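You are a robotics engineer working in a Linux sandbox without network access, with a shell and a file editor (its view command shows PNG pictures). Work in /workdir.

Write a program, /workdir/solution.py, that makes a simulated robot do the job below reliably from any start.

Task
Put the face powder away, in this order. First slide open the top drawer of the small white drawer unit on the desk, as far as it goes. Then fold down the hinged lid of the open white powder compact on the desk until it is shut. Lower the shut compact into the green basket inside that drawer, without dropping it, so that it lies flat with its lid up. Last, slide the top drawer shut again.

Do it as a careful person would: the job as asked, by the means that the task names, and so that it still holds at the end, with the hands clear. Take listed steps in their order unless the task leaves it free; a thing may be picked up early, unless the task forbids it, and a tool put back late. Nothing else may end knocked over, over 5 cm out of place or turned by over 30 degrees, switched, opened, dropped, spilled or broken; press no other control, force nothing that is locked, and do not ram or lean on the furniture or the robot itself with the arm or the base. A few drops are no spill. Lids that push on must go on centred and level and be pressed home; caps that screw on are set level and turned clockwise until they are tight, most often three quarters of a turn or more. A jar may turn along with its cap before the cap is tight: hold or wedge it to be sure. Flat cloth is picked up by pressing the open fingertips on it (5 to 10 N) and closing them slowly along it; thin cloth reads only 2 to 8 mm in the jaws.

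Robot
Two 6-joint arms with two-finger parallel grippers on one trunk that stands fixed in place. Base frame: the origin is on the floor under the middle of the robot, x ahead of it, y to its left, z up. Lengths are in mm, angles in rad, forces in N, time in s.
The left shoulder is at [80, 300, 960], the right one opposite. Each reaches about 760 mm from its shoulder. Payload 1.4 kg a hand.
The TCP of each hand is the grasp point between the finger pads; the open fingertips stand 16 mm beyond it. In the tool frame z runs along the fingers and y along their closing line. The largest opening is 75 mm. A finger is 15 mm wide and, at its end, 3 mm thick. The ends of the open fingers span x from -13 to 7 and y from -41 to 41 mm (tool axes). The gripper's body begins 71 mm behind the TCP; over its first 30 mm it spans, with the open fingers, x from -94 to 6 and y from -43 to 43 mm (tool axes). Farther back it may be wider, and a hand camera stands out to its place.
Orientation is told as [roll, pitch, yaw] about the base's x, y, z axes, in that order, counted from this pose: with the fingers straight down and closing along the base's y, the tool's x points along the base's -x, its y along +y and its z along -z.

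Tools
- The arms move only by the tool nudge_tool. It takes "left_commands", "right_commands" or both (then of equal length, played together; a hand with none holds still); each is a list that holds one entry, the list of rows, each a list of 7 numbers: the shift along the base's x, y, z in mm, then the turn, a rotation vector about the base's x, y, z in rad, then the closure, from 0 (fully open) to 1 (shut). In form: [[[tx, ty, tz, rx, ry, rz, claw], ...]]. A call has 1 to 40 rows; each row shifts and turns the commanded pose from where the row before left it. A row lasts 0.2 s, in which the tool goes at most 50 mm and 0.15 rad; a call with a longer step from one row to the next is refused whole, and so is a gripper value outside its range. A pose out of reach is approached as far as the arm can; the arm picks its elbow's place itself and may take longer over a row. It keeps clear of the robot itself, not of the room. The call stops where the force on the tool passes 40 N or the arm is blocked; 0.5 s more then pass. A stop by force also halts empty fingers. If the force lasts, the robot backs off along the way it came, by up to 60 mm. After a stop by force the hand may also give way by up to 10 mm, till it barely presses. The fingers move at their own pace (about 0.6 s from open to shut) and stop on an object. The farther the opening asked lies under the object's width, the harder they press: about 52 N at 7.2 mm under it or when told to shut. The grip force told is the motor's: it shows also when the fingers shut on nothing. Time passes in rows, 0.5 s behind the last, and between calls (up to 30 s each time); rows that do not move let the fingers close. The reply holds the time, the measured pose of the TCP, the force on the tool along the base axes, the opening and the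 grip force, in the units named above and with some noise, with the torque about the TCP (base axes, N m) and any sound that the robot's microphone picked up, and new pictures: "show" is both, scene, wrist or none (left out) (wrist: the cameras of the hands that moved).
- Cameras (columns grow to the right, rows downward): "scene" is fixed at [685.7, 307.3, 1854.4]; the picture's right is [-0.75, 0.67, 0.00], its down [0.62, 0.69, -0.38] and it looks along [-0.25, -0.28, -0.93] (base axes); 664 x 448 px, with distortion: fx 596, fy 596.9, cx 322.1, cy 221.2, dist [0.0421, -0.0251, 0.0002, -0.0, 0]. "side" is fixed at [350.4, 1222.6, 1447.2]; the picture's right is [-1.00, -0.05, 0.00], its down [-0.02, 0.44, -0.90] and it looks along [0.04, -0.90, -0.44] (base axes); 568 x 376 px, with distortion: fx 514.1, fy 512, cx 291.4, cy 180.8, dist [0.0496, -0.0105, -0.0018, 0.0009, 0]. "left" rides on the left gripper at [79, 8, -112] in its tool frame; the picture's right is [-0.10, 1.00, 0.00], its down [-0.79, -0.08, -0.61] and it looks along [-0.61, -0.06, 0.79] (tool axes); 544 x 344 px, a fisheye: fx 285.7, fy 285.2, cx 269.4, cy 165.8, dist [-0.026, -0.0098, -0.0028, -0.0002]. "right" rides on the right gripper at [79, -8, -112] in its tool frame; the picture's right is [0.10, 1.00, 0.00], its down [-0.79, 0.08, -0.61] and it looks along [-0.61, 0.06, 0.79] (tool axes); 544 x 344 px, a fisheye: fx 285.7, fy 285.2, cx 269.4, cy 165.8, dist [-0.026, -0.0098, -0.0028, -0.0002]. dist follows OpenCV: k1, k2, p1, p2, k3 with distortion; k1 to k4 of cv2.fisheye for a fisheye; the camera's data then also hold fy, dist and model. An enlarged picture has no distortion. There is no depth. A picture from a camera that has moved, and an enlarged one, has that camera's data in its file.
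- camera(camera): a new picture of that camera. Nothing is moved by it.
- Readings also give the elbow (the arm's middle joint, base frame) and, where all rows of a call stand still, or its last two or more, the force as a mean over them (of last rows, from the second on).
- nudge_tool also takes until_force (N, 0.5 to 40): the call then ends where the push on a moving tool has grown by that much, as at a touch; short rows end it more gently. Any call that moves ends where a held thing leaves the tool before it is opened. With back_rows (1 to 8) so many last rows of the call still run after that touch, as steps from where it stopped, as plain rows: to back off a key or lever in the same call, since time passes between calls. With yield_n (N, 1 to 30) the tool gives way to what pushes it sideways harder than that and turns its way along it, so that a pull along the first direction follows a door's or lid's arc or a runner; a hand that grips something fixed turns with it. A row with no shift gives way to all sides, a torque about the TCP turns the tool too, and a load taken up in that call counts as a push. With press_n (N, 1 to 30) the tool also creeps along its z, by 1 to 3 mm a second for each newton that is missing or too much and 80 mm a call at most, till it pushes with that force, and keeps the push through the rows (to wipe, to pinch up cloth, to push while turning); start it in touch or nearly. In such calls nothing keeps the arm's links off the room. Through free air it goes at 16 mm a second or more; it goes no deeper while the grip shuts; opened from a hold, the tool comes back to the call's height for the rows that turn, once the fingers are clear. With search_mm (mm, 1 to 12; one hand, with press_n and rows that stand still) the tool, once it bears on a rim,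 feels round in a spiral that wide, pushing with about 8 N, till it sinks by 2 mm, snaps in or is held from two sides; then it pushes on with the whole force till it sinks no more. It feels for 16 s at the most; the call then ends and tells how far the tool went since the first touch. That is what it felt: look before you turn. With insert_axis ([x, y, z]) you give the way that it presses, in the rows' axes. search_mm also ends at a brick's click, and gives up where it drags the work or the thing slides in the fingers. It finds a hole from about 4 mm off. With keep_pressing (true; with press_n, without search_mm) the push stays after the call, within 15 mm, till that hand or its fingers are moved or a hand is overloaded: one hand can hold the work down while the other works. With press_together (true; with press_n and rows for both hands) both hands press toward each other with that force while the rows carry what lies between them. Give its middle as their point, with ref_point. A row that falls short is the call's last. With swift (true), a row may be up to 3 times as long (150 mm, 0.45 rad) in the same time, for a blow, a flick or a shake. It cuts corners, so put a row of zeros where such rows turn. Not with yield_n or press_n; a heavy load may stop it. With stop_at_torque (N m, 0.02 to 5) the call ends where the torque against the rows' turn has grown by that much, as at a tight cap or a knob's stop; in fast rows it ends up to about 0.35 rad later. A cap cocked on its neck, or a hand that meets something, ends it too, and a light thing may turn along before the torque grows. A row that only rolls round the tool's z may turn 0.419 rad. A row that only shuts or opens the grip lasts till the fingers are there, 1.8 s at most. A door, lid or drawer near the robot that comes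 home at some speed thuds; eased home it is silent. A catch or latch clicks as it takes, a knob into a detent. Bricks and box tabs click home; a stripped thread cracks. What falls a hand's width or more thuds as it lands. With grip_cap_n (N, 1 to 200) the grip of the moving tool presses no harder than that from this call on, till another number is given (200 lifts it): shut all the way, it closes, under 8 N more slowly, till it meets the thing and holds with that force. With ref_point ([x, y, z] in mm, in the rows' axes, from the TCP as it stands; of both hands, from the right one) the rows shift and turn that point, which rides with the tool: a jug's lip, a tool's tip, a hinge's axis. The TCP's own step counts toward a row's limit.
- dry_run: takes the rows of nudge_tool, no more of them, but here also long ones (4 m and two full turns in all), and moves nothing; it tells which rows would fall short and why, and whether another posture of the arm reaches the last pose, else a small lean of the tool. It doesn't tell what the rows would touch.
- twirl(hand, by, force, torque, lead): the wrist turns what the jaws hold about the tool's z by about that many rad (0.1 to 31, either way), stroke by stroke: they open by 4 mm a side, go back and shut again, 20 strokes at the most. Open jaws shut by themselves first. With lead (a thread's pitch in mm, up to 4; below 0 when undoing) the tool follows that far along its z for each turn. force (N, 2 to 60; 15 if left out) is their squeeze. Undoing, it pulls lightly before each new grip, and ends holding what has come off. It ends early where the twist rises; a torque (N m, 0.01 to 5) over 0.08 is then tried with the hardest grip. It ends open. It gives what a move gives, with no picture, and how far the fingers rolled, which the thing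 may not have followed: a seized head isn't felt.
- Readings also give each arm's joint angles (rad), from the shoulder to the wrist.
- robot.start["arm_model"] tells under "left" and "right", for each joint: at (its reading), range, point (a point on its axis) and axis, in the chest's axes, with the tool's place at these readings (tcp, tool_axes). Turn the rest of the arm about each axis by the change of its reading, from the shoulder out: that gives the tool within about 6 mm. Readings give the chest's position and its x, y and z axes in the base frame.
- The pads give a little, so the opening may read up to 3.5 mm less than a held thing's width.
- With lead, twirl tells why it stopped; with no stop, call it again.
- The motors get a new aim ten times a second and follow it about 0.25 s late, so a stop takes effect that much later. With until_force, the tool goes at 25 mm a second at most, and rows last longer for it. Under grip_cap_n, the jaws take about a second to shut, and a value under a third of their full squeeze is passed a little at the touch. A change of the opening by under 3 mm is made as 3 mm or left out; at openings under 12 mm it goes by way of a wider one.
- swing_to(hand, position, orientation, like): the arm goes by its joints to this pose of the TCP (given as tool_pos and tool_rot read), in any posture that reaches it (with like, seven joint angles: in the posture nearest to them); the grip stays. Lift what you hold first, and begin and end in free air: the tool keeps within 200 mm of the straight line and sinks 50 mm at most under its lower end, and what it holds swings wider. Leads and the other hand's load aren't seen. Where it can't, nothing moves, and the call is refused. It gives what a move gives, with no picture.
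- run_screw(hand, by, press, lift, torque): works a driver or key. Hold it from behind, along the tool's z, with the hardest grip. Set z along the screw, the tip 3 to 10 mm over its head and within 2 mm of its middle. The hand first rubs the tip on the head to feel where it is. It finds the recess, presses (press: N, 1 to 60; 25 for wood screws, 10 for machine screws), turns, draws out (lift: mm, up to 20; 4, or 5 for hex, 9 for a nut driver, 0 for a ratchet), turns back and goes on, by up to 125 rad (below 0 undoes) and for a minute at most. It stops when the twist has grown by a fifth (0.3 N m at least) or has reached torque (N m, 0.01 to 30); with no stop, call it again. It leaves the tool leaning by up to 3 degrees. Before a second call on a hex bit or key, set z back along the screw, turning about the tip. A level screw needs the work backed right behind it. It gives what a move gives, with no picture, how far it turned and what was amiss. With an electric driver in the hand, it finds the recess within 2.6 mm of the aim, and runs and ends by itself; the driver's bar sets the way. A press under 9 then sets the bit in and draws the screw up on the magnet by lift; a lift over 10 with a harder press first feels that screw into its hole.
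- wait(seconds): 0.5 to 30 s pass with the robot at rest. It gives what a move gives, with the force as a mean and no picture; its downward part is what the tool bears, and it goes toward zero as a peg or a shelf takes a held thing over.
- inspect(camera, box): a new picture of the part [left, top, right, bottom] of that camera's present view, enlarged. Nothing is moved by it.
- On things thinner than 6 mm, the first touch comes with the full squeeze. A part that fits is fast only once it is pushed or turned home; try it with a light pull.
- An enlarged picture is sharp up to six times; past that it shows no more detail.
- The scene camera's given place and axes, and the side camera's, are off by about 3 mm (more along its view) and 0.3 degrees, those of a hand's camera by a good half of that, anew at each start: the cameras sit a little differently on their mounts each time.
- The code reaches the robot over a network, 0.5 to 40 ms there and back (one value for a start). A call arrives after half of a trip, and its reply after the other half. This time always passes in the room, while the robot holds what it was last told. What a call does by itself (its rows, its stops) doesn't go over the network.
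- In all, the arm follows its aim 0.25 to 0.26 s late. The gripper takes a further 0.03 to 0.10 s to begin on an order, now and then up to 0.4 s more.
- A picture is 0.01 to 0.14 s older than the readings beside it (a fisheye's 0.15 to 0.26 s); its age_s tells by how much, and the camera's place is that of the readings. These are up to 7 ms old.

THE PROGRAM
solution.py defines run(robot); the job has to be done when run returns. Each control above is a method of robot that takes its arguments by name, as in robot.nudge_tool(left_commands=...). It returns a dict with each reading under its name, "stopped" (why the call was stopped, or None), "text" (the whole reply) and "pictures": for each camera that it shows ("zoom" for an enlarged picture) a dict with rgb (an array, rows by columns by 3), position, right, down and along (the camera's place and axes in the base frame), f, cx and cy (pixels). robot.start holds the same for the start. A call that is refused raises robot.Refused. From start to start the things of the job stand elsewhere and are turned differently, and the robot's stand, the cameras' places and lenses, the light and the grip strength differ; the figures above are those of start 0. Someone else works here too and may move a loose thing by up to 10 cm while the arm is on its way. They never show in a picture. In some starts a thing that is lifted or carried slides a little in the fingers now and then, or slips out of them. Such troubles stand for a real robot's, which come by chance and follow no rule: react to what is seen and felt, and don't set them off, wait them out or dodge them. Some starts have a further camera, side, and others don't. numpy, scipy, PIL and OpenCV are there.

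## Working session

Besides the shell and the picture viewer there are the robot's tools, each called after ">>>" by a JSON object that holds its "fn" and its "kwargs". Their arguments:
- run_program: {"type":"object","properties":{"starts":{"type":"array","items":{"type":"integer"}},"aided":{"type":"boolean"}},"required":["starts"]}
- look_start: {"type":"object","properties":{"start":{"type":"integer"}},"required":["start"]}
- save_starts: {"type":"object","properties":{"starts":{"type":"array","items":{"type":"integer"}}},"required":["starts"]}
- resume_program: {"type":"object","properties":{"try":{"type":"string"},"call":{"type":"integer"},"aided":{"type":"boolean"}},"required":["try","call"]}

Start 0 reads:
clock: 0.0
left_tool_pos: [397.7, 298.2, 886.0]
left_tool_rot: [-0.007, -0.005, -0.007]
left_force: [-0.2, 0.3, 0.6]
left_torque: [0.02, 0.02, 0.01]
left_finger_gap: 74.9
left_grasp_force: 0.0
left_joint angles: [0.002, 0.464, 0.0, 1.627, 1.045, 1.564, -0.005]
left_elbow: [197.8, 300.1, 1196.0]
right_tool_pos: [398.9, -299.6, 884.2]
right_tool_rot: [0.005, -0.007, 0.003]
right_force: [0.2, 0.2, -0.7]
right_torque: [0.01, 0.0, 0.04]
right_finger_gap: 74.9
right_grasp_force: 0.0
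right_joint angles: [-0.002, 0.468, 0.0, 1.627, 1.038, 1.566, -0.003]
right_elbow: [198.9, -299.9, 1195.8]
chest position: [-0.1, -0.1, 960.0]
chest axes: [[1.0, 0.0, 0.0], [0.0, 1.0, 0.0], [0.0, 0.0, 1.0]]
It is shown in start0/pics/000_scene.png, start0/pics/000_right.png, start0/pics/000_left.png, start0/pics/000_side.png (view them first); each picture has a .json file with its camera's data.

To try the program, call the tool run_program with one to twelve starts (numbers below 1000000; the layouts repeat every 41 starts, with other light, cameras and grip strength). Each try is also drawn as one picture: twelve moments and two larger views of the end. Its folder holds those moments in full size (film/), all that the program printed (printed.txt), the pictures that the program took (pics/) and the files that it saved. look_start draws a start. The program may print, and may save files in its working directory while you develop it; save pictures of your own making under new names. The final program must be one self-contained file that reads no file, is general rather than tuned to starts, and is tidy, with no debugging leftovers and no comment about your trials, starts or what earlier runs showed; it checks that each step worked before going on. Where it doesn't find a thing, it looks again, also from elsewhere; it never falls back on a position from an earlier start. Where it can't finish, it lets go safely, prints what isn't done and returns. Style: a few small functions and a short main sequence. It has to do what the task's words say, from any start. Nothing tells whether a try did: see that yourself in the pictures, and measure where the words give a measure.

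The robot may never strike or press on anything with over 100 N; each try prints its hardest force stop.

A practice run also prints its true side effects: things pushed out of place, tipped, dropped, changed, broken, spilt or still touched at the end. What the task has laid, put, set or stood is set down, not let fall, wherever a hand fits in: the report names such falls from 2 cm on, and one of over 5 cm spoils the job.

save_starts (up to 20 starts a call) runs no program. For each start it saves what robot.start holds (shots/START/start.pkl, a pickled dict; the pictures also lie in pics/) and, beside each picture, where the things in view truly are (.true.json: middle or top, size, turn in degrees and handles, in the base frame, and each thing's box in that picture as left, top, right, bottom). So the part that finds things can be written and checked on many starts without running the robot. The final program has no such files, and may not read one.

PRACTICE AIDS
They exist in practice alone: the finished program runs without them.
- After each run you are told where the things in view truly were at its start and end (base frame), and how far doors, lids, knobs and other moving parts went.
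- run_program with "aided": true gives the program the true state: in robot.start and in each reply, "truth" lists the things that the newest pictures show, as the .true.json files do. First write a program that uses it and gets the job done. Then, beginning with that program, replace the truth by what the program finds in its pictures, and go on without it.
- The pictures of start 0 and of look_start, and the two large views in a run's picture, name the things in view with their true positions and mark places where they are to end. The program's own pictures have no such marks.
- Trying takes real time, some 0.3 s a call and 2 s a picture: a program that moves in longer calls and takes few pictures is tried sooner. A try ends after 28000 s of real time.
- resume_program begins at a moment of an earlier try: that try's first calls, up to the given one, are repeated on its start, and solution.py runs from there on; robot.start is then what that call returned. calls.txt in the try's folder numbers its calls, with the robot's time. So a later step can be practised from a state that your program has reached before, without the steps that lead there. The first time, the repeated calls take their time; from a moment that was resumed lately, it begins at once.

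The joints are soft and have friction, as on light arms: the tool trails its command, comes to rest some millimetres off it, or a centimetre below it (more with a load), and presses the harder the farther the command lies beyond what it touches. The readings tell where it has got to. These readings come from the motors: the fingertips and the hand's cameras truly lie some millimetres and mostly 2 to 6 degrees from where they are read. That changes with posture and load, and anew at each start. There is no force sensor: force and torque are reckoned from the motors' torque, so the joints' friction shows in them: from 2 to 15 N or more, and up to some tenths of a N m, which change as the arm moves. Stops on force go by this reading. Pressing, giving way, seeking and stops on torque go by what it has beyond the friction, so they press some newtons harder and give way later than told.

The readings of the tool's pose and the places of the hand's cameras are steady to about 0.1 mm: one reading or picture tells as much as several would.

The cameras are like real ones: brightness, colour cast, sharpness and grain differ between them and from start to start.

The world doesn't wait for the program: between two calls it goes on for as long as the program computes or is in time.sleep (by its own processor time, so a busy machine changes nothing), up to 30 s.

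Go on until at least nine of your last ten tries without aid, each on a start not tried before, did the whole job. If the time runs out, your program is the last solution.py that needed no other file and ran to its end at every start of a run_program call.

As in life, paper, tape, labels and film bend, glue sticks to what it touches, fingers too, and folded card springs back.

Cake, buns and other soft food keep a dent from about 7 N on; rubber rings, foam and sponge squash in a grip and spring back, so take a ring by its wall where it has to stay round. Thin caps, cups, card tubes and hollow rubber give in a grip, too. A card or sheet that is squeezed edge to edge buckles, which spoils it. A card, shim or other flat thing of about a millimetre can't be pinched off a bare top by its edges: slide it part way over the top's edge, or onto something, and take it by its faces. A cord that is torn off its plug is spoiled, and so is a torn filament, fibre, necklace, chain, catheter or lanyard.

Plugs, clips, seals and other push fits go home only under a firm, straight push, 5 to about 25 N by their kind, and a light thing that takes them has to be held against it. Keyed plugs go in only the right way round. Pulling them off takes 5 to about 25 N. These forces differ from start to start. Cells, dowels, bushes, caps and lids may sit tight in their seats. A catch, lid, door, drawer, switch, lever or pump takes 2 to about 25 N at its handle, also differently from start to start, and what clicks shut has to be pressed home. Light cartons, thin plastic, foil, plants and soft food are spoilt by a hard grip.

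```bash
cd /workdir; ls -laR . | head -50; cat start0/pics/*.json; nproc; python3 -V; python3 -c "import cv2, scipy, numpy; print(cv2.__version__, scipy.__version__, numpy.__version__)"; pip list 2>/dev/null
```

```text
.:
total 16
drwxr-xr-x  4 agent agent 4096 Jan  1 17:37 .
drwxr-xr-x 22 root  root  4096 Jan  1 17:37 ..
drwxr-xr-x  2 agent agent 4096 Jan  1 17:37 pics
drwxr-xr-x  3 agent agent 4096 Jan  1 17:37 start0

./pics:
total 8
drwxr-xr-x 2 agent agent 4096 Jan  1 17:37 .
drwxr-xr-x 4 agent agent 4096 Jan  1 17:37 ..

./start0:
total 12
drwxr-xr-x 3 agent agent 4096 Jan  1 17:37 .
drwxr-xr-x 4 agent agent 4096 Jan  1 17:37 ..
drwxr-xr-x 2 agent agent 4096 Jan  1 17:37 pics

./start0/pics:
total 1388
drwxr-xr-x 2 agent agent   4096 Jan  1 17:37 .
drwxr-xr-x 3 agent agent   4096 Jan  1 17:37 ..
-rw-r--r-- 1 agent agent    275 Jan  1  1970 000_left.json
-rw-r--r-- 1 agent agent 288075 Jan  1  1970 000_left.png
-rw-r--r-- 1 agent agent    273 Jan  1  1970 000_right.json
-rw-r--r-- 1 agent agent 286525 Jan  1  1970 000_right.png
-rw-r--r-- 1 agent agent    272 Jan  1  1970 000_scene.json
-rw-r--r-- 1 agent agent 448145 Jan  1  1970 000_scene.png
-rw-r--r-- 1 agent agent    275 Jan  1  1970 000_side.json
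-rw-r--r-- 1 agent agent 365463 Jan  1  1970 000_side.png
{"position": [318.2, 307.3, 996.9], "right": [0.1045, 0.9945, -0.0061], "down": [0.7828, -0.0785, 0.6173], "along": [0.6134, -0.0693, -0.7867], "f": 285.7, "cx": 269.4, "cy": 165.8, "fy": 285.2, "dist": [-0.026, -0.0098, -0.0028, -0.0002], "model": "fisheye", "age_s": 0.188}{"position": [319.0, -308.3, 995.7], "right": [-0.1005, 0.9949, 0.0048], "down": [0.7822, 0.076, 0.6184], "along": [0.6149, 0.0659, -0.7859], "f": 285.7, "cx": 269.4, "cy": 165.8, "fy": 285.2, "dist": [-0.026, -0.0098, -0.0028, -0.0002], "model": "fisheye", "age_s": 0.181}{"position": [685.7, 307.3, 1854.4], "right": [-0.7464, 0.6655, 0.0], "down": [0.6166, 0.6915, -0.3763], "along": [-0.2504, -0.2808, -0.9265], "f": 596.0, "cx": 322.1, "cy": 221.2, "fy": 596.9, "dist": [0.0421, -0.0251, 0.0002, -0.0, 0], "model": "radial", "age_s": 0.086}{"position": [350.4, 1222.6, 1447.2], "right": [-0.999, -0.0455, 0.0], "down": [-0.0202, 0.442, -0.8968], "along": [0.0408, -0.8959, -0.4424], "f": 514.1, "cx": 291.4, "cy": 180.8, "fy": 512.0, "dist": [0.0496, -0.0105, -0.0018, 0.0009, 0], "model": "radial", "age_s": 0.064}2
Python 3.13.15
4.12.0 1.16.1 2.3.5
```

View /workdir/start0/pics/000_scene.png

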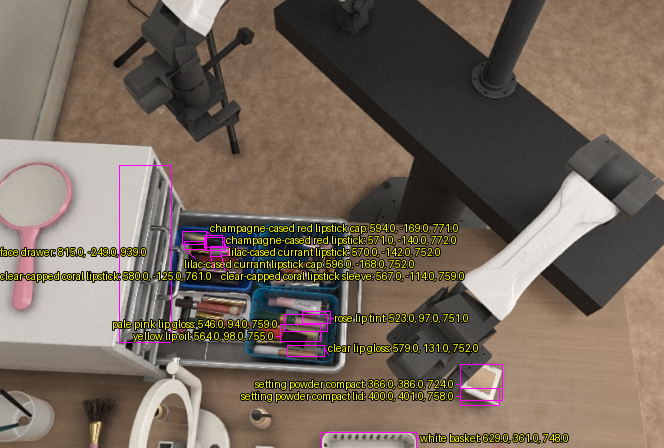

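View /workdir/start0/pics/000_side.png

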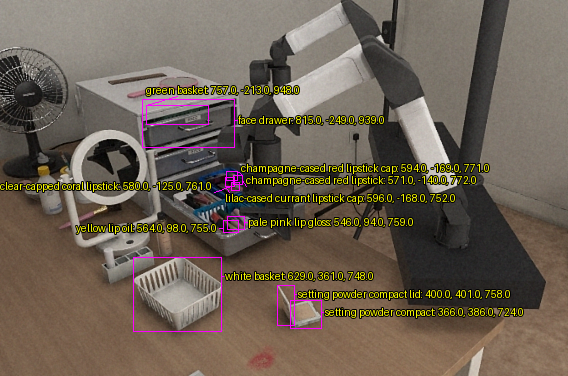

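View /workdir/start0/pics/000_left.png

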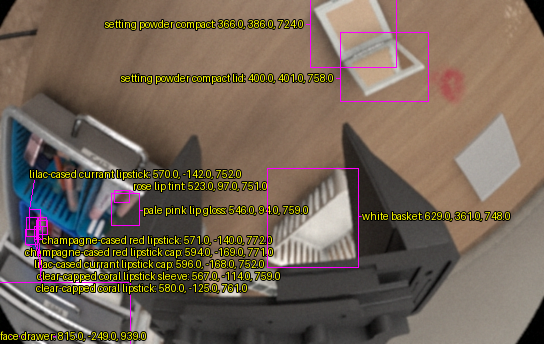

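View /workdir/start0/pics/000_right.png

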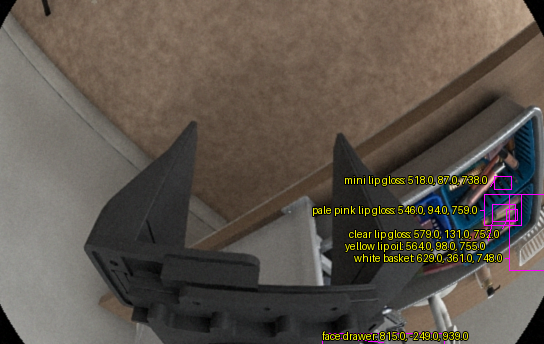

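>>> {"fn": "save_starts", "kwargs": {"starts": [0,1,2,3,4,5,6,7,8,9,10,11,12,13,14,15,16,17,18,19]}}

```text
shots/0: start.pkl, pics/000_scene.true.json, pics/000_right.true.json, pics/000_left.true.json, pics/000_side.true.json
shots/1: start.pkl, pics/000_scene.true.json, pics/000_right.true.json, pics/000_left.true.json, pics/000_side.true.json
shots/2: start.pkl, pics/000_scene.true.json, pics/000_right.true.json, pics/000_left.true.json, pics/000_side.true.json
shots/3: start.pkl, pics/000_scene.true.json, pics/000_right.true.json, pics/000_left.true.json, pics/000_side.true.json
shots/4: start.pkl, pics/000_scene.true.json, pics/000_right.true.json, pics/000_left.true.json, pics/000_side.true.json
shots/5: start.pkl, pics/000_scene.true.json, pics/000_right.true.json, pics/000_left.true.json, pics/000_side.true.json
shots/6: start.pkl, pics/000_scene.true.json, pics/000_right.true.json, pics/000_left.true.json, pics/000_side.true.json
shots/7: start.pkl, pics/000_scene.true.json, pics/000_right.true.json, pics/000_left.true.json, pics/000_side.true.json
shots/8: start.pkl, pics/000_scene.true.json, pics/000_right.true.json, pics/000_left.true.json, pics/000_side.true.json
shots/9: start.pkl, pics/000_scene.true.json, pics/000_right.true.json, pics/000_left.true.json, pics/000_side.true.json
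shots/10: start.pkl, pics/000_scene.true.json, pics/000_right.true.json, pics/000_left.true.json, pics/000_side.true.json
shots/11: start.pkl, pics/000_scene.true.json, pics/000_right.true.json, pics/000_left.true.json, pics/000_side.true.json
shots/12: start.pkl, pics/000_scene.true.json, pics/000_right.true.json, pics/000_left.true.json, pics/000_side.true.json
shots/13: start.pkl, pics/000_scene.true.json, pics/000_right.true.json, pics/000_left.true.json, pics/000_side.true.json
shots/14: start.pkl, pics/000_scene.true.json, pics/000_right.true.json, pics/000_left.true.json, pics/000_side.true.json
shots/15: start.pkl, pics/000_scene.true.json, pics/000_right.true.json, pics/000_left.true.json, pics/000_side.true.json
shots/16: start.pkl, pics/000_scene.true.json, pics/000_right.true.json, pics/000_left.true.json, pics/000_side.true.json
shots/17: start.pkl, pics/000_scene.true.json, pics/000_right.true.json, pics/000_left.true.json, pics/000_side.true.json
shots/18: start.pkl, pics/000_scene.true.json, pics/000_right.true.json, pics/000_left.true.json, pics/000_side.true.json
shots/19: start.pkl, pics/000_scene.true.json, pics/000_right.true.json, pics/000_left.true.json, pics/000_side.true.json
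```

>>> {"fn": "look_start", "kwargs": {"start": 1}}

```text
clock: 0.0
left_tool_pos: [397.6, 299.3, 885.0]
left_tool_rot: [0.009, -0.002, -0.01]
left_force: [0.6, -0.3, 0.6]
left_torque: [-0.01, 0.01, -0.01]
left_finger_gap: 75.1
left_grasp_force: 0.1
left_joint angles: [0.007, 0.466, 0.0, 1.627, 1.045, 1.58, -0.003]
left_elbow: [198.9, 298.9, 1195.9]
right_tool_pos: [396.7, -297.1, 884.0]
right_tool_rot: [0.007, 0.001, 0.01]
right_force: [-1.0, 0.2, -0.4]
right_torque: [0.02, 0.02, 0.0]
right_finger_gap: 75.1
right_grasp_force: 0.1
right_joint angles: [0.005, 0.468, 0.0, 1.628, 1.045, 1.564, -0.005]
right_elbow: [199.1, -299.0, 1196.0]
chest position: [0.0, -0.1, 960.1]
chest axes: [[1.0, 0.0, 0.0], [0.0, 1.0, 0.0], [0.0, 0.0, 1.0]]
pictures: runs/002_start1/pics/000_scene.png, runs/002_start1/pics/000_right.png, runs/002_start1/pics/000_left.png, runs/002_start1/pics/000_side.png
```

>>> {"fn": "save_starts", "kwargs": {"starts": [20,21,22,23,24,25,26,27,28,29]}}

```text
shots/20: start.pkl, pics/000_scene.true.json, pics/000_right.true.json, pics/000_left.true.json, pics/000_side.true.json
shots/21: start.pkl, pics/000_scene.true.json, pics/000_right.true.json, pics/000_left.true.json, pics/000_side.true.json
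shots/22: start.pkl, pics/000_scene.true.json, pics/000_right.true.json, pics/000_left.true.json, pics/000_side.true.json
shots/23: start.pkl, pics/000_scene.true.json, pics/000_right.true.json, pics/000_left.true.json, pics/000_side.true.json
shots/24: start.pkl, pics/000_scene.true.json, pics/000_right.true.json, pics/000_left.true.json, pics/000_side.true.json
shots/25: start.pkl, pics/000_scene.true.json, pics/000_right.true.json, pics/000_left.true.json, pics/000_side.true.json
shots/26: start.pkl, pics/000_scene.true.json, pics/000_right.true.json, pics/000_left.true.json, pics/000_side.true.json
shots/27: start.pkl, pics/000_scene.true.json, pics/000_right.true.json, pics/000_left.true.json, pics/000_side.true.json
shots/28: start.pkl, pics/000_scene.true.json, pics/000_right.true.json, pics/000_left.true.json, pics/000_side.true.json
shots/29: start.pkl, pics/000_scene.true.json, pics/000_right.true.json, pics/000_left.true.json, pics/000_side.true.json
```

```bash
cd /workdir; ls shots/0 shots/0/pics; cat shots/0/pics/000_scene.true.json; echo; cat shots/0/pics/000_side.true.json; echo; python3 -c "
import pickle
d=pickle.load(open('shots/0/start.pkl','rb'))
for k,v in d.items():
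    if k=='pictures':
        for c,p in v.items(): print(c,{kk:(vv if kk!='rgb' else vv.shape) for kk,vv in p.items()})
    else: print(k,v)
"
```

```text
shots/0:
pics
start.pkl

shots/0/pics:
000_left.json
000_left.png
000_left.true.json
000_right.json
000_right.png
000_right.true.json
000_scene.json
000_scene.png
000_scene.true.json
000_side.json
000_side.png
000_side.true.json
{"time_s": 0.0, "things": [{"name": "face drawer", "centre": [815.0, -249.0, 939.0], "handles": [[662.0, -96.0, 954.0]], "moves": "slides", "axis": [-0.71, 0.71, 0.0], "now": 0.0, "shut_open": [0.0, 320.0], "box": [119, 165, 171, 342]}, {"name": "setting powder compact lid", "centre": [400.0, 401.0, 758.0], "moves": "turns", "axis": [-0.41, 0.91, 0.0], "pivot": [394.0, 398.0, 728.0], "now": 100.0, "shut_open": [0.0, 125.0], "box": [460, 388, 499, 405]}, {"name": "setting powder compact", "centre": [366.0, 386.0, 724.0], "size": [60.0, 60.0, 8.0], "yaw": -66.0, "tilt": 0, "foot_top_z": [720.0, 728.0], "box": [460, 364, 502, 400]}, {"name": "green basket", "centre": [757.0, -213.0, 948.0], "size": [125.0, 159.0, 56.0], "yaw": -45.0, "tilt": 0, "foot_top_z": [920.0, 976.0]}, {"name": "champagne-cased red lipstick", "centre": [571.0, -140.0, 772.0], "size": [18.0, 18.0, 30.0], "yaw": -144.0, "tilt": 92, "foot_top_z": [759.0, 785.0], "box": [204, 235, 222, 247]}, {"name": "champagne-cased red lipstick cap", "centre": [594.0, -169.0, 771.0], "size": [18.0, 18.0, 44.0], "yaw": -144.0, "tilt": 92, "foot_top_z": [758.0, 785.0], "box": [182, 231, 206, 244]}, {"name": "rose lip tint", "centre": [523.0, 97.0, 751.0], "size": [19.0, 19.0, 63.0], "yaw": -140.0, "tilt": 89, "foot_top_z": [742.0, 761.0], "box": [302, 311, 330, 323]}, {"name": "lilac-cased currant lipstick", "centre": [570.0, -142.0, 752.0],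 "size": [20.0, 20.0, 33.0], "yaw": -136.0, "tilt": 90, "foot_top_z": [740.0, 764.0], "box": [205, 237, 224, 250]}, {"name": "lilac-cased currant lipstick cap", "centre": [596.0, -168.0, 752.0], "size": [20.0, 20.0, 40.0], "yaw": -136.0, "tilt": 90, "foot_top_z": [740.0, 764.0], "box": [184, 241, 206, 249]}, {"name": "clear lip gloss", "centre": [579.0, 131.0, 752.0], "size": [15.0, 15.0, 77.0], "yaw": -138.0, "tilt": 89, "foot_top_z": [743.0, 761.0], "box": [287, 345, 324, 356]}, {"name": "pale pink lip gloss", "centre": [546.0, 94.0, 759.0], "size": [18.0, 18.0, 90.0], "yaw": -141.0, "tilt": 91, "foot_top_z": [749.0, 769.0], "box": [284, 314, 327, 331]}, {"name": "mini lip gloss", "centre": [518.0, 87.0, 738.0], "size": [17.0, 17.0, 58.0], "yaw": -136.0, "tilt": 90, "foot_top_z": [730.0, 747.0]}, {"name": "clear-capped coral lipstick sleeve", "centre": [567.0, -114.0, 759.0], "moves": "turns", "axis": [-0.76, 0.64, -0.12], "pivot": [572.0, -118.0, 759.0], "now": 810.0, "shut_open": [0.0, 810.0], "box": [221, 247, 228, 255]}, {"name": "clear-capped coral lipstick", "centre": [580.0, -125.0, 761.0], "size": [18.0, 18.0, 20.0], "yaw": 49.0, "tilt": 97, "foot_top_z": [749.0, 772.0], "box": [210, 246, 221, 256]}, {"name": "yellow lip oil", "centre": [564.0, 98.0, 755.0], "size": [19.0, 19.0, 84.0], "yaw": -145.0, "tilt": 96, "foot_top_z": [741.0, 769.0], "box": [280, 324, 320, 341]}, {"name": "white basket", "centre": [629.0, 361.0, 748.0], "size": [125.0, 159.0, 56.0], "yaw": -132.0, "tilt": 0, "foot_top_z": [720.0, 776.0], "box": [321, 432, 416, 451]}]}
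{"time_s": 0.0, "things": [{"name": "face drawer", "centre": [815.0, -249.0, 939.0], "handles": [[662.0, -96.0, 954.0]], "moves": "slides", "axis": [-0.71, 0.71, 0.0], "now": 0.0, "shut_open": [0.0, 320.0], "box": [142, 99, 234, 147]}, {"name": "setting powder compact lid", "centre": [400.0, 401.0, 758.0], "moves": "turns", "axis": [-0.41, 0.91, 0.0], "pivot": [394.0, 398.0, 728.0], "now": 100.0, "shut_open": [0.0, 125.0], "box": [277, 285, 294, 325]}, {"name": "setting powder compact", "centre": [366.0, 386.0, 724.0], "size": [60.0, 60.0, 8.0], "yaw": -66.0, "tilt": 0, "foot_top_z": [720.0, 728.0], "box": [290, 300, 321, 328]}, {"name": "green basket", "centre": [757.0, -213.0, 948.0], "size": [125.0, 159.0, 56.0], "yaw": -45.0, "tilt": 0, "foot_top_z": [920.0, 976.0], "box": [146, 105, 208, 124]}, {"name": "champagne-cased red lipstick", "centre": [571.0, -140.0, 772.0], "size": [18.0, 18.0, 30.0], "yaw": -144.0, "tilt": 92, "foot_top_z": [759.0, 785.0], "box": [233, 175, 242, 184]}, {"name": "champagne-cased red lipstick cap", "centre": [594.0, -169.0, 771.0], "size": [18.0, 18.0, 44.0], "yaw": -144.0, "tilt": 92, "foot_top_z": [758.0, 785.0], "box": [226, 171, 237, 180]}, {"name": "rose lip tint", "centre": [523.0, 97.0, 751.0], "size": [19.0, 19.0, 63.0], "yaw": -140.0, "tilt": 89, "foot_top_z": [742.0, 761.0]}, {"name": "lilac-cased currant lipstick", "centre": [570.0, -142.0, 752.0], "size": [20.0, 20.0, 33.0], "yaw": -136.0, "tilt": 90, "foot_top_z": [740.0, 764.0]}, {"name": "lilac-cased currant lipstick cap", "centre": [596.0, -168.0, 752.0], "size": [20.0, 20.0, 40.0], "yaw": -136.0, "tilt": 90, "foot_top_z": [740.0, 764.0], "box": [225, 177, 234, 186]}, {"name": "clear lip gloss", "centre": [579.0, 131.0, 752.0], "size": [15.0, 15.0, 77.0], "yaw": -138.0, "tilt":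 89, "foot_top_z": [743.0, 761.0]}, {"name": "pale pink lip gloss", "centre": [546.0, 94.0, 759.0], "size": [18.0, 18.0, 90.0], "yaw": -141.0, "tilt": 91, "foot_top_z": [749.0, 769.0], "box": [227, 216, 244, 229]}, {"name": "mini lip gloss", "centre": [518.0, 87.0, 738.0], "size": [17.0, 17.0, 58.0], "yaw": -136.0, "tilt": 90, "foot_top_z": [730.0, 747.0]}, {"name": "clear-capped coral lipstick sleeve", "centre": [567.0, -114.0, 759.0], "moves": "turns", "axis": [-0.76, 0.64, -0.12], "pivot": [572.0, -118.0, 759.0], "now": 810.0, "shut_open": [0.0, 810.0]}, {"name": "clear-capped coral lipstick", "centre": [580.0, -125.0, 761.0], "size": [18.0, 18.0, 20.0], "yaw": 49.0, "tilt": 97, "foot_top_z": [749.0, 772.0], "box": [231, 182, 238, 190]}, {"name": "yellow lip oil", "centre": [564.0, 98.0, 755.0], "size": [19.0, 19.0, 84.0], "yaw": -145.0, "tilt": 96, "foot_top_z": [741.0, 769.0], "box": [223, 220, 238, 232]}, {"name": "white basket", "centre": [629.0, 361.0, 748.0], "size": [125.0, 159.0, 56.0], "yaw": -132.0, "tilt": 0, "foot_top_z": [720.0, 776.0], "box": [133, 257, 221, 331]}]}
stopped None
text clock: 0.0
left_tool_pos: [397.7, 298.2, 886.0]
left_tool_rot: [-0.007, -0.005, -0.007]
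left_force: [-0.2, 0.3, 0.6]
left_torque: [0.02, 0.02, 0.01]
left_finger_gap: 74.9
left_grasp_force: 0.0
left_joint angles: [0.002, 0.464, 0.0, 1.627, 1.045, 1.564, -0.005]
left_elbow: [197.8, 300.1, 1196.0]
right_tool_pos: [398.9, -299.6, 884.2]
right_tool_rot: [0.005, -0.007, 0.003]
right_force: [0.2, 0.2, -0.7]
right_torque: [0.01, 0.0, 0.04]
right_finger_gap: 74.9
right_grasp_force: 0.0
right_joint angles: [-0.002, 0.468, 0.0, 1.627, 1.038, 1.566, -0.003]
right_elbow: [198.9, -299.9, 1195.8]
chest position: [-0.1, -0.1, 960.0]
chest axes: [[1.0, 0.0, 0.0], [0.0, 1.0, 0.0], [0.0, 0.0, 1.0]]
clock 0.0
left_tool_pos [397.7, 298.2, 886.0]
left_tool_rot [-0.007, -0.005, -0.007]
left_force [-0.2, 0.3, 0.6]
left_torque [0.02, 0.02, 0.01]
left_finger_gap 74.9
left_grasp_force 0.0
left_joint angles [0.002, 0.464, 0.0, 1.627, 1.045, 1.564, -0.005]
left_elbow [197.8, 300.1, 1196.0]
right_tool_pos [398.9, -299.6, 884.2]
right_tool_rot [0.005, -0.007, 0.003]
right_force [0.2, 0.2, -0.7]
right_torque [0.01, 0.0, 0.04]
right_finger_gap 74.9
right_grasp_force 0.0
right_joint angles [-0.002, 0.468, 0.0, 1.627, 1.038, 1.566, -0.003]
right_elbow [198.9, -299.9, 1195.8]
chest position [-0.1, -0.1, 960.0]
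chest axes [[1.0, 0.0, 0.0], [0.0, 1.0, 0.0], [0.0, 0.0, 1.0]]
scene {'position': array([ 685.7,  307.3, 1854.4]), 'right': array([-0.7464,  0.6655,  0.    ]), 'down': array([ 0.6166,  0.6915, -0.3763]), 'along': array([-0.2504, -0.2808, -0.9265]), 'f': 596.0, 'cx': 322.1, 'cy': 221.2, 'fy': 596.9, 'dist': array([ 0.0421, -0.0251,  0.0002, -0.    ,  0.    ]), 'model': 'radial', 'age_s': 0.086, 'rgb': (448, 664, 3)}
right {'position': array([ 319. , -308.3,  995.7]), 'right': array([-0.1005,  0.9949,  0.0048]), 'down': array([0.7822, 0.076 , 0.6184]), 'along': array([ 0.6149,  0.0659, -0.7859]), 'f': 285.7, 'cx': 269.4, 'cy': 165.8, 'fy': 285.2, 'dist': array([-0.026 , -0.0098, -0.0028, -0.0002]), 'model': 'fisheye', 'age_s': 0.181, 'rgb': (344, 544, 3)}
left {'position': array([318.2, 307.3, 996.9]), 'right': array([ 0.1045,  0.9945, -0.0061]), 'down': array([ 0.7828, -0.0785,  0.6173]), 'along': array([ 0.6134, -0.0693, -0.7867]), 'f': 285.7, 'cx': 269.4, 'cy': 165.8, 'fy': 285.2, 'dist': array([-0.026 , -0.0098, -0.0028, -0.0002]), 'model': 'fisheye', 'age_s': 0.188, 'rgb': (344, 544, 3)}
side {'position': array([ 350.4, 1222.6, 1447.2]), 'right': array([-0.999 , -0.0455,  0.    ]), 'down': array([-0.0202,  0.442 , -0.8968]), 'along': array([ 0.0408, -0.8959, -0.4424]), 'f': 514.1, 'cx': 291.4, 'cy': 180.8, 'fy': 512.0, 'dist': array([ 0.0496, -0.0105, -0.0018,  0.0009,  0.    ]), 'model': 'radial', 'age_s': 0.064, 'rgb': (376, 568, 3)}
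arm_model {'left': {'at': [0.00244, 0.46391, 0.0, 1.627, 1.04545, 1.56382, -0.00471], 'range': [[-2.58309, 3.01942], [-1.53589, 2.05949], [0.0, 0.0], [0.03491, 3.05433], [-1.53589, 1.53589], [0.03491, 3.10669], [-2.05949, 2.05949]], 'point': [[60.0, 300.0, -40.9], [80.0, 299.9, 0.0], [80.0, 299.9, 0.0], [198.1, 299.6, 236.1], [440.5, 299.1, 166.4], [480.4, 299.0, 92.6], [441.1, 298.8, 57.1]], 'axis': [[0.0, 0.0, -1.0], [0.0024, 1.0, 0.0], [0.0, 0.0, 0.0], [0.0024, 1.0, 0.0], [0.0024, 1.0, 0.0], [1.0, -0.0024, 0.0054], [-0.0054, 0.0069, 1.0]], 'slides': [False, False, False, False, False, False, False], 'tcp': [397.8, 298.2, -74.1], 'tool_axes': [[-1.0, 0.0071, -0.0054], [0.0072, 1.0, -0.0069], [0.0054, -0.0069, -1.0]]}, 'right': {'at': [-0.00122, 0.46792, 0.0, 1.627, 1.03934, 1.56539, -0.00419], 'range': [[-2.58309, 3.01942], [-1.53589, 2.05949], [0.0, 0.0], [0.03491, 3.05433], [-1.53589, 1.53589], [0.03491, 3.10669], [-2.05949, 2.05949]], 'point': [[60.0, -300.0, -40.9], [80.0, -300.0, 0.0], [80.0, -300.0, 0.0], [199.1, -300.1, 235.6], [441.2, -300.4, 165.0], [481.3, -300.5, 91.3], [442.0, -300.3, 55.7]], 'axis': [[0.0, 0.0, 1.0], [0.0012, 1.0, 0.0], [0.0, 0.0, 0.0], [0.0012, 1.0, 0.0], [0.0012, 1.0, 0.0], [-1.0, 0.0012, -0.0074], [0.0074, 0.0055, -1.0]], 'slides': [False, False, False, False, False, False, False], 'tcp': [399.0, -299.7, -75.7], 'tool_axes': [[-1.0, -0.003, -0.0074], [-0.003, 1.0, 0.0054], [0.0074, 0.0055, -1.0]]}}
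```

```bash
cd /workdir; cat > tab.py <<'E'
import json,pickle,glob,numpy as np,sys,os
for s in sorted(int(x) for x in os.listdir('shots')):
    T={}
    vis={}
    for f in glob.glob(f'shots/{s}/pics/*.true.json'):
        for t in json.load(open(f))['things']:
            T[t['name']]=t
            if 'box' in t: vis.setdefault(t['name'],[]).append(f.split('_')[-1].split('.')[0])
    d=pickle.load(open(f'shots/{s}/start.pkl','rb'))
    dr=T.get('face drawer',{});c=T.get('setting powder compact',{});l=T.get('setting powder compact lid',{});g=T.get('green basket',{})
    print(s,list(d['pictures']),d['pictures']['scene']['position'],d['chest position'])
    print('   dr',dr.get('centre'),dr.get('handles'),dr.get('axis'),dr.get('now'),dr.get('shut_open'),'| g',g.get('centre'),g.get('size'),g.get('yaw'))
    print('   c',c.get('centre'),c.get('size'),c.get('yaw'),'| lid',l.get('axis'),l.get('pivot'),l.get('now'),vis.get('setting powder compact'))
E
python3 tab.py
cat > mont.py <<'E'
import sys,cv2,numpy as np
def mont(ims,cols,out,scale=1.0):
    ims=[cv2.resize(i,None,fx=scale,fy=scale,interpolation=cv2.INTER_AREA if scale<1 else cv2.INTER_CUBIC) for i in ims]
    h=max(i.shape[0] for i in ims);w=max(i.shape[1] for i in ims)
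    rows=(len(ims)+cols-1)//cols
    M=np.zeros((rows*h,cols*w,3),np.uint8)
    for k,i in enumerate(ims):
        M[k//cols*h:k//cols*h+i.shape[0],k%cols*w:k%cols*w+i.shape[1]]=i
    cv2.imwrite(out,M)
if __name__=='__main__':
    out=sys.argv[1];cols=int(sys.argv[2]);sc=float(sys.argv[3])
    ims=[]
    for f in sys.argv[4:]:
        i=cv2.imread(f)
        cv2.putText(i,'/'.join(f.split('/')[-3:])[-34:],(3,14),0,0.5,(0,255,255),1)
        ims.append(i)
    mont(ims,cols,out,sc)
E
python3 mont.py /tmp/m1.png 3 1 $(for i in 0 1 2 3 4 5 6 7 8; do echo shots/$i/pics/000_scene.png; done)
```

```text
0 ['scene', 'right', 'left', 'side'] [ 685.7  307.3 1854.4] [-0.1, -0.1, 960.0]
   dr [815.0, -249.0, 939.0] [[662.0, -96.0, 954.0]] [-0.71, 0.71, 0.0] 0.0 [0.0, 320.0] | g [757.0, -213.0, 948.0] [125.0, 159.0, 56.0] -45.0
   c [366.0, 386.0, 724.0] [60.0, 60.0, 8.0] -66.0 | lid [-0.41, 0.91, 0.0] [394.0, 398.0, 728.0] 100.0 ['side', 'scene', 'left']
1 ['scene', 'right', 'left', 'side'] [-202.9  445.5 1283.8] [0.0, -0.1, 960.1]
   dr [850.0, -285.0, 939.0] [[697.0, -132.0, 954.0]] [-0.71, 0.71, 0.0] 0.0 [0.0, 320.0] | g [839.0, -214.0, 948.0] [125.0, 159.0, 56.0] 137.0
   c [436.0, 267.0, 724.0] [60.0, 60.0, 8.0] -106.0 | lid [0.27, 0.96, 0.0] [464.0, 259.0, 728.0] 100.0 ['side', 'scene', 'right', 'left']
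2 ['scene', 'right', 'left', 'side'] [ 421.3  108.7 1814.3] [-0.1, -0.1, 960.0]
   dr [850.0, -285.0, 939.0] [[697.0, -132.0, 954.0]] [-0.71, 0.71, 0.0] 0.0 [0.0, 320.0] | g None None None
   c [414.0, 127.0, 724.0] [60.0, 60.0, 8.0] -82.0 | lid [-0.15, 0.99, 0.0] [443.0, 131.0, 728.0] 100.0 ['side', 'scene', 'right', 'left']
3 ['scene', 'right', 'left', 'side'] [ 169.4 -233.9 2203.1] [0.1, 0.1, 960.0]
   dr [815.0, -320.0, 939.0] [[662.0, -167.0, 954.0]] [-0.71, 0.71, 0.0] 0.0 [0.0, 320.0] | g [713.0, -268.0, 948.0] [125.0, 159.0, 56.0] -45.0
   c [428.0, 332.0, 724.0] [60.0, 60.0, 8.0] 120.0 | lid [0.49, -0.87, 0.0] [402.0, 317.0, 728.0] 100.0 ['side', 'scene', 'right', 'left']
4 ['scene', 'right', 'left', 'side'] [ 335.7 -140.3 1875.3] [0.1, 0.1, 960.0]
   dr [815.0, -320.0, 939.0] [[662.0, -167.0, 954.0]] [-0.71, 0.71, 0.0] 0.0 [0.0, 320.0] | g [792.0, -243.0, 948.0] [125.0, 159.0, 56.0] -152.0
   c [392.0, 251.0, 724.0] [60.0, 60.0, 8.0] -61.0 | lid [-0.49, 0.87, 0.0] [419.0, 266.0, 728.0] 100.0 ['side', 'scene', 'right', 'left']
5 ['scene', 'right', 'left', 'side'] [ 280.9    5.2 1881.8] [-0.0, 0.0, 959.8]
   dr [815.0, -249.0, 939.0] [[662.0, -96.0, 954.0]] [-0.71, 0.71, 0.0] 0.0 [0.0, 320.0] | g None None None
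   c [293.0, 274.0, 724.0] [60.0, 60.0, 8.0] 117.0 | lid [0.45, -0.89, 0.0] [267.0, 260.0, 728.0] 100.0 ['side', 'scene', 'left']
6 ['scene', 'right', 'left', 'side'] [ 720.9  400.4 2195.3] [-0.0, -0.2, 959.9]
   dr [886.0, -249.0, 939.0] [[733.0, -96.0, 954.0]] [-0.71, 0.71, 0.0] 0.0 [0.0, 320.0] | g [861.0, -137.0, 948.0] [125.0, 159.0, 56.0] -139.0
   c [479.0, 371.0, 724.0] [60.0, 60.0, 8.0] -33.0 | lid [-0.84, 0.55, 0.0] [495.0, 396.0, 728.0] 100.0 ['side', 'scene', 'right', 'left']
7 ['scene', 'right', 'left', 'side'] [ 130.6 1454.3 1428.3] [-0.0, -0.2, 959.9]
   dr [886.0, -249.0, 939.0] [[733.0, -96.0, 954.0]] [-0.71, 0.71, 0.0] 0.0 [0.0, 320.0] | g [856.0, -168.0, 948.0] [125.0, 159.0, 56.0] -147.0
   c [565.0, 245.0, 724.0] [60.0, 60.0, 8.0] 152.0 | lid [0.88, -0.47, 0.0] [551.0, 219.0, 728.0] 100.0 ['side', 'scene', 'right', 'left']
8 ['scene', 'right', 'left', 'side'] [ 362.6 -122.4 1838. ] [0.0, 0.1, 960.0]
   dr [815.0, -320.0, 939.0] [[662.0, -167.0, 954.0]] [-0.71, 0.71, 0.0] 0.0 [0.0, 320.0] | g [764.0, -274.0, 948.0] [125.0, 159.0, 56.0] -69.0
   c [375.0, 117.0, 724.0] [60.0, 60.0, 8.0] -60.0 | lid [-0.49, 0.87, 0.0] [401.0, 132.0, 728.0] 100.0 ['side', 'scene', 'right', 'left']
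9 ['scene', 'right', 'left', 'side'] [ 137.9   75.6 1821.5] [0.0, 0.0, 960.0]
   dr [815.0, -320.0, 939.0] [[662.0, -167.0, 954.0]] [-0.71, 0.71, 0.0] 0.0 [0.0, 320.0] | g [708.0, -305.0, 948.0] [125.0, 159.0, 56.0] 41.0
   c [409.0, 284.0, 724.0] [60.0, 60.0, 8.0] -154.0 | lid [0.89, 0.45, 0.0] [422.0, 257.0, 728.0] 100.0 ['side', 'scene', 'right', 'left']
10 ['scene', 'right', 'left', 'side'] [-151.8  644.9 1846. ] [0.0, 0.2, 960.0]
   dr [886.0, -320.0, 939.0] [[733.0, -167.0, 954.0]] [-0.71, 0.71, 0.0] 0.0 [0.0, 320.0] | g [805.0, -266.0, 948.0] [125.0, 159.0, 56.0] -130.0
   c [456.0, 322.0, 724.0] [60.0, 60.0, 8.0] -61.0 | lid [-0.48, 0.88, 0.0] [482.0, 336.0, 728.0] 100.0 ['side', 'scene', 'right', 'left']
11 ['scene', 'right', 'left', 'side'] [ 621.9  733.6 1204.4] [-0.0, -0.1, 960.0]
   dr [850.0, -285.0, 939.0] [[697.0, -132.0, 954.0]] [-0.71, 0.71, 0.0] 0.0 [0.0, 320.0] | g [753.0, -243.0, 948.0] [125.0, 159.0, 56.0] -134.0
   c [453.0, 132.0, 724.0] [60.0, 60.0, 8.0] -40.0 | lid [-0.77, 0.64, 0.0] [472.0, 155.0, 728.0] 100.0 ['side', 'scene', 'right', 'left']
12 ['scene', 'right', 'left', 'side'] [ 385.3  366.2 1877.8] [-0.0, 0.1, 960.0]
   dr [815.0, -249.0, 939.0] [[662.0, -96.0, 954.0]] [-0.71, 0.71, 0.0] 0.0 [0.0, 320.0] | g [780.0, -158.0, 948.0] [125.0, 159.0, 56.0] 112.0
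   c [431.0, 411.0, 724.0] [60.0, 60.0, 8.0] -95.0 | lid [0.09, 1.0, 0.0] [461.0, 408.0, 728.0] 100.0 ['side', 'scene', 'right', 'left']
13 ['scene', 'right', 'left', 'side'] [ 270.6 -364.7 1815.1] [-0.1, -0.0, 960.0]
   dr [815.0, -320.0, 939.0] [[662.0, -167.0, 954.0]] [-0.71, 0.71, 0.0] 0.0 [0.0, 320.0] | g [730.0, -288.0, 948.0] [125.0, 159.0, 56.0] -54.0
   c [316.0, 258.0, 724.0] [60.0, 60.0, 8.0] -132.0 | lid [0.67, 0.74, 0.0] [338.0, 238.0, 728.0] 100.0 ['side', 'scene', 'right', 'left']
14 ['scene', 'right', 'left', 'side'] [ 121.7 -133.6 1827.7] [-0.1, 0.0, 959.9]
   dr [850.0, -285.0, 939.0] [[697.0, -132.0, 954.0]] [-0.71, 0.71, 0.0] 0.0 [0.0, 320.0] | g [808.0, -213.0, 948.0] [125.0, 159.0, 56.0] -160.0
   c [426.0, 327.0, 724.0] [60.0, 60.0, 8.0] 50.0 | lid [-0.64, -0.77, 0.0] [403.0, 346.0, 728.0] 100.0 ['side', 'scene', 'right', 'left']
15 ['scene', 'right', 'left', 'side'] [ 404.   189.3 1801.9] [0.2, 0.1, 959.9]
   dr [815.0, -320.0, 939.0] [[662.0, -167.0, 954.0]] [-0.71, 0.71, 0.0] 0.0 [0.0, 320.0] | g [767.0, -255.0, 948.0] [125.0, 159.0, 56.0] -130.0
   c [429.0, 173.0, 724.0] [60.0, 60.0, 8.0] 33.0 | lid [-0.84, -0.54, 0.0] [412.0, 198.0, 728.0] 100.0 ['side', 'scene', 'right', 'left']
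16 ['scene', 'right', 'left', 'side'] [ 803.6   -3.4 1865.9] [-0.1, -0.1, 960.1]
   dr [850.0, -285.0, 939.0] [[697.0, -132.0, 954.0]] [-0.71, 0.71, 0.0] 0.0 [0.0, 320.0] | g [783.0, -252.0, 948.0] [125.0, 159.0, 56.0] 102.0
   c [461.0, 342.0, 724.0] [60.0, 60.0, 8.0] 65.0 | lid [-0.42, -0.91, 0.0] [434.0, 355.0, 728.0] 100.0 ['side', 'scene', 'right', 'left']
17 ['scene', 'right', 'left', 'side'] [  95.2   13.6 1813.9] [-0.1, 0.1, 960.0]
   dr [815.0, -320.0, 939.0] [[662.0, -167.0, 954.0]] [-0.71, 0.71, 0.0] 0.0 [0.0, 320.0] | g [759.0, -235.0, 948.0] [125.0, 159.0, 56.0] 122.0
   c [327.0, 198.0, 724.0] [60.0, 60.0, 8.0] 9.0 | lid [-0.99, -0.16, 0.0] [322.0, 228.0, 728.0] 100.0 ['side', 'scene', 'right', 'left']
18 ['scene', 'right', 'left', 'side'] [ 650.6  875.5 1228.6] [0.0, 0.2, 960.2]
   dr [850.0, -214.0, 939.0] [[697.0, -61.0, 954.0]] [-0.71, 0.71, 0.0] 0.0 [0.0, 320.0] | g [827.0, -157.0, 948.0] [125.0, 159.0, 56.0] 44.0
   c [499.0, 354.0, 724.0] [60.0, 60.0, 8.0] -130.0 | lid [0.64, 0.77, 0.0] [522.0, 335.0, 728.0] 100.0 ['side', 'scene', 'right', 'left']
19 ['scene', 'right', 'left', 'side'] [ 816.9  701.4 1259.1] [-0.0, -0.0, 960.0]
   dr [886.0, -249.0, 939.0] [[733.0, -96.0, 954.0]] [-0.71, 0.71, 0.0] 0.0 [0.0, 320.0] | g [793.0, -214.0, 948.0] [125.0, 159.0, 56.0] -35.0
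   c [483.0, 227.0, 724.0] [60.0, 60.0, 8.0] 147.0 | lid [0.84, -0.54, 0.0] [467.0, 202.0, 728.0] 100.0 ['side', 'scene', 'right', 'left']
20 ['scene', 'right', 'left', 'side'] [ 387.6  -48.1 1851.2] [-0.2, 0.1, 960.0]
   dr [850.0, -285.0, 939.0] [[697.0, -132.0, 954.0]] [-0.71, 0.71, 0.0] 0.0 [0.0, 320.0] | g [812.0, -188.0, 948.0] [125.0, 159.0, 56.0] -71.0
   c [421.0, 192.0, 724.0] [60.0, 60.0, 8.0] 76.0 | lid [-0.24, -0.97, 0.0] [392.0, 200.0, 728.0] 100.0 ['side', 'scene', 'right', 'left']
21 ['scene', 'right', 'left', 'side'] [ 318.1   94.3 1806.2] [0.1, -0.0, 960.1]
   dr [815.0, -249.0, 939.0] [[662.0, -96.0, 954.0]] [-0.71, 0.71, 0.0] 0.0 [0.0, 320.0] | g [754.0, -219.0, 948.0] [125.0, 159.0, 56.0] -35.0
   c [439.0, 206.0, 724.0] [60.0, 60.0, 8.0] 42.0 | lid [-0.74, -0.67, 0.0] [419.0, 228.0, 728.0] 100.0 ['side', 'scene', 'right', 'left']
22 ['scene', 'right', 'left', 'side'] [  83.4  -14.6 1825. ] [-0.2, -0.1, 959.8]
   dr [815.0, -249.0, 939.0] [[662.0, -96.0, 954.0]] [-0.71, 0.71, 0.0] 0.0 [0.0, 320.0] | g [722.0, -187.0, 948.0] [125.0, 159.0, 56.0] 144.0
   c [357.0, 306.0, 724.0] [60.0, 60.0, 8.0] 156.0 | lid [0.91, -0.41, 0.0] [345.0, 279.0, 728.0] 100.0 ['side', 'scene', 'right', 'left']
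23 ['scene', 'right', 'left', 'side'] [ 296.3  -85.3 1800.2] [0.2, -0.0, 960.1]
   dr [886.0, -249.0, 939.0] [[733.0, -96.0, 954.0]] [-0.71, 0.71, 0.0] 0.0 [0.0, 320.0] | g [849.0, -163.0, 948.0] [125.0, 159.0, 56.0] -60.0
   c [449.0, 180.0, 724.0] [60.0, 60.0, 8.0] -86.0 | lid [-0.07, 1.0, 0.0] [479.0, 183.0, 728.0] 100.0 ['side', 'scene', 'right', 'left']
24 ['scene', 'right', 'left', 'side'] [-661.2  558.2 1452.6] [-0.1, 0.1, 959.9]
   dr [815.0, -249.0, 939.0] [[662.0, -96.0, 954.0]] [-0.71, 0.71, 0.0] 0.0 [0.0, 320.0] | g [731.0, -196.0, 948.0] [125.0, 159.0, 56.0] -130.0
   c [337.0, 404.0, 724.0] [60.0, 60.0, 8.0] -43.0 | lid [-0.73, 0.68, 0.0] [358.0, 426.0, 728.0] 100.0 ['side', 'scene', 'left']
25 ['scene', 'right', 'left', 'side'] [ 2.7030e+02 -8.0000e-01  1.8064e+03] [-0.1, -0.0, 960.1]
   dr [850.0, -285.0, 939.0] [[697.0, -132.0, 954.0]] [-0.71, 0.71, 0.0] 0.0 [0.0, 320.0] | g [776.0, -223.0, 948.0] [125.0, 159.0, 56.0] -33.0
   c [422.0, 170.0, 724.0] [60.0, 60.0, 8.0] -166.0 | lid [0.97, 0.24, 0.0] [429.0, 141.0, 728.0] 100.0 ['side', 'scene', 'right', 'left']
26 ['scene', 'right', 'left', 'side'] [ 762.9  641.9 1559.5] [-0.0, 0.1, 960.0]
   dr [886.0, -320.0, 939.0] [[733.0, -167.0, 954.0]] [-0.71, 0.71, 0.0] 0.0 [0.0, 320.0] | g [777.0, -261.0, 948.0] [125.0, 159.0, 56.0] -45.0
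   c [453.0, 314.0, 724.0] [60.0, 60.0, 8.0] 73.0 | lid [-0.3, -0.95, 0.0] [424.0, 323.0, 728.0] 100.0 ['side', 'scene', 'right', 'left']
27 ['scene', 'right', 'left', 'side'] [ 842.3  730.4 1226.5] [-0.0, -0.1, 959.8]
   dr [886.0, -320.0, 939.0] [[733.0, -167.0, 954.0]] [-0.71, 0.71, 0.0] 0.0 [0.0, 320.0] | g [777.0, -261.0, 948.0] [125.0, 159.0, 56.0] -45.0
   c [394.0, 231.0, 724.0] [60.0, 60.0, 8.0] -21.0 | lid [-0.94, 0.35, 0.0] [404.0, 259.0, 728.0] 100.0 ['side', 'scene', 'right', 'left']
28 ['scene', 'right', 'left', 'side'] [ 305.   184.7 1865.5] [0.0, -0.0, 960.1]
   dr [815.0, -320.0, 939.0] [[662.0, -167.0, 954.0]] [-0.71, 0.71, 0.0] 0.0 [0.0, 320.0] | g [719.0, -275.0, 948.0] [125.0, 159.0, 56.0] -35.0
   c [331.0, 298.0, 724.0] [60.0, 60.0, 8.0] 150.0 | lid [0.87, -0.5, 0.0] [316.0, 272.0, 728.0] 100.0 ['side', 'scene', 'right', 'left']
29 ['scene', 'right', 'left', 'side'] [ 698.6 1516.7 1434.1] [0.1, 0.1, 959.9]
   dr [886.0, -320.0, 939.0] [[733.0, -167.0, 954.0]] [-0.71, 0.71, 0.0] 0.0 [0.0, 320.0] | g [826.0, -287.0, 948.0] [125.0, 159.0, 56.0] 48.0
   c [436.0, 260.0, 724.0] [60.0, 60.0, 8.0] -24.0 | lid [-0.91, 0.4, 0.0] [448.0, 288.0, 728.0] 100.0 ['side', 'scene', 'right', 'left']
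```

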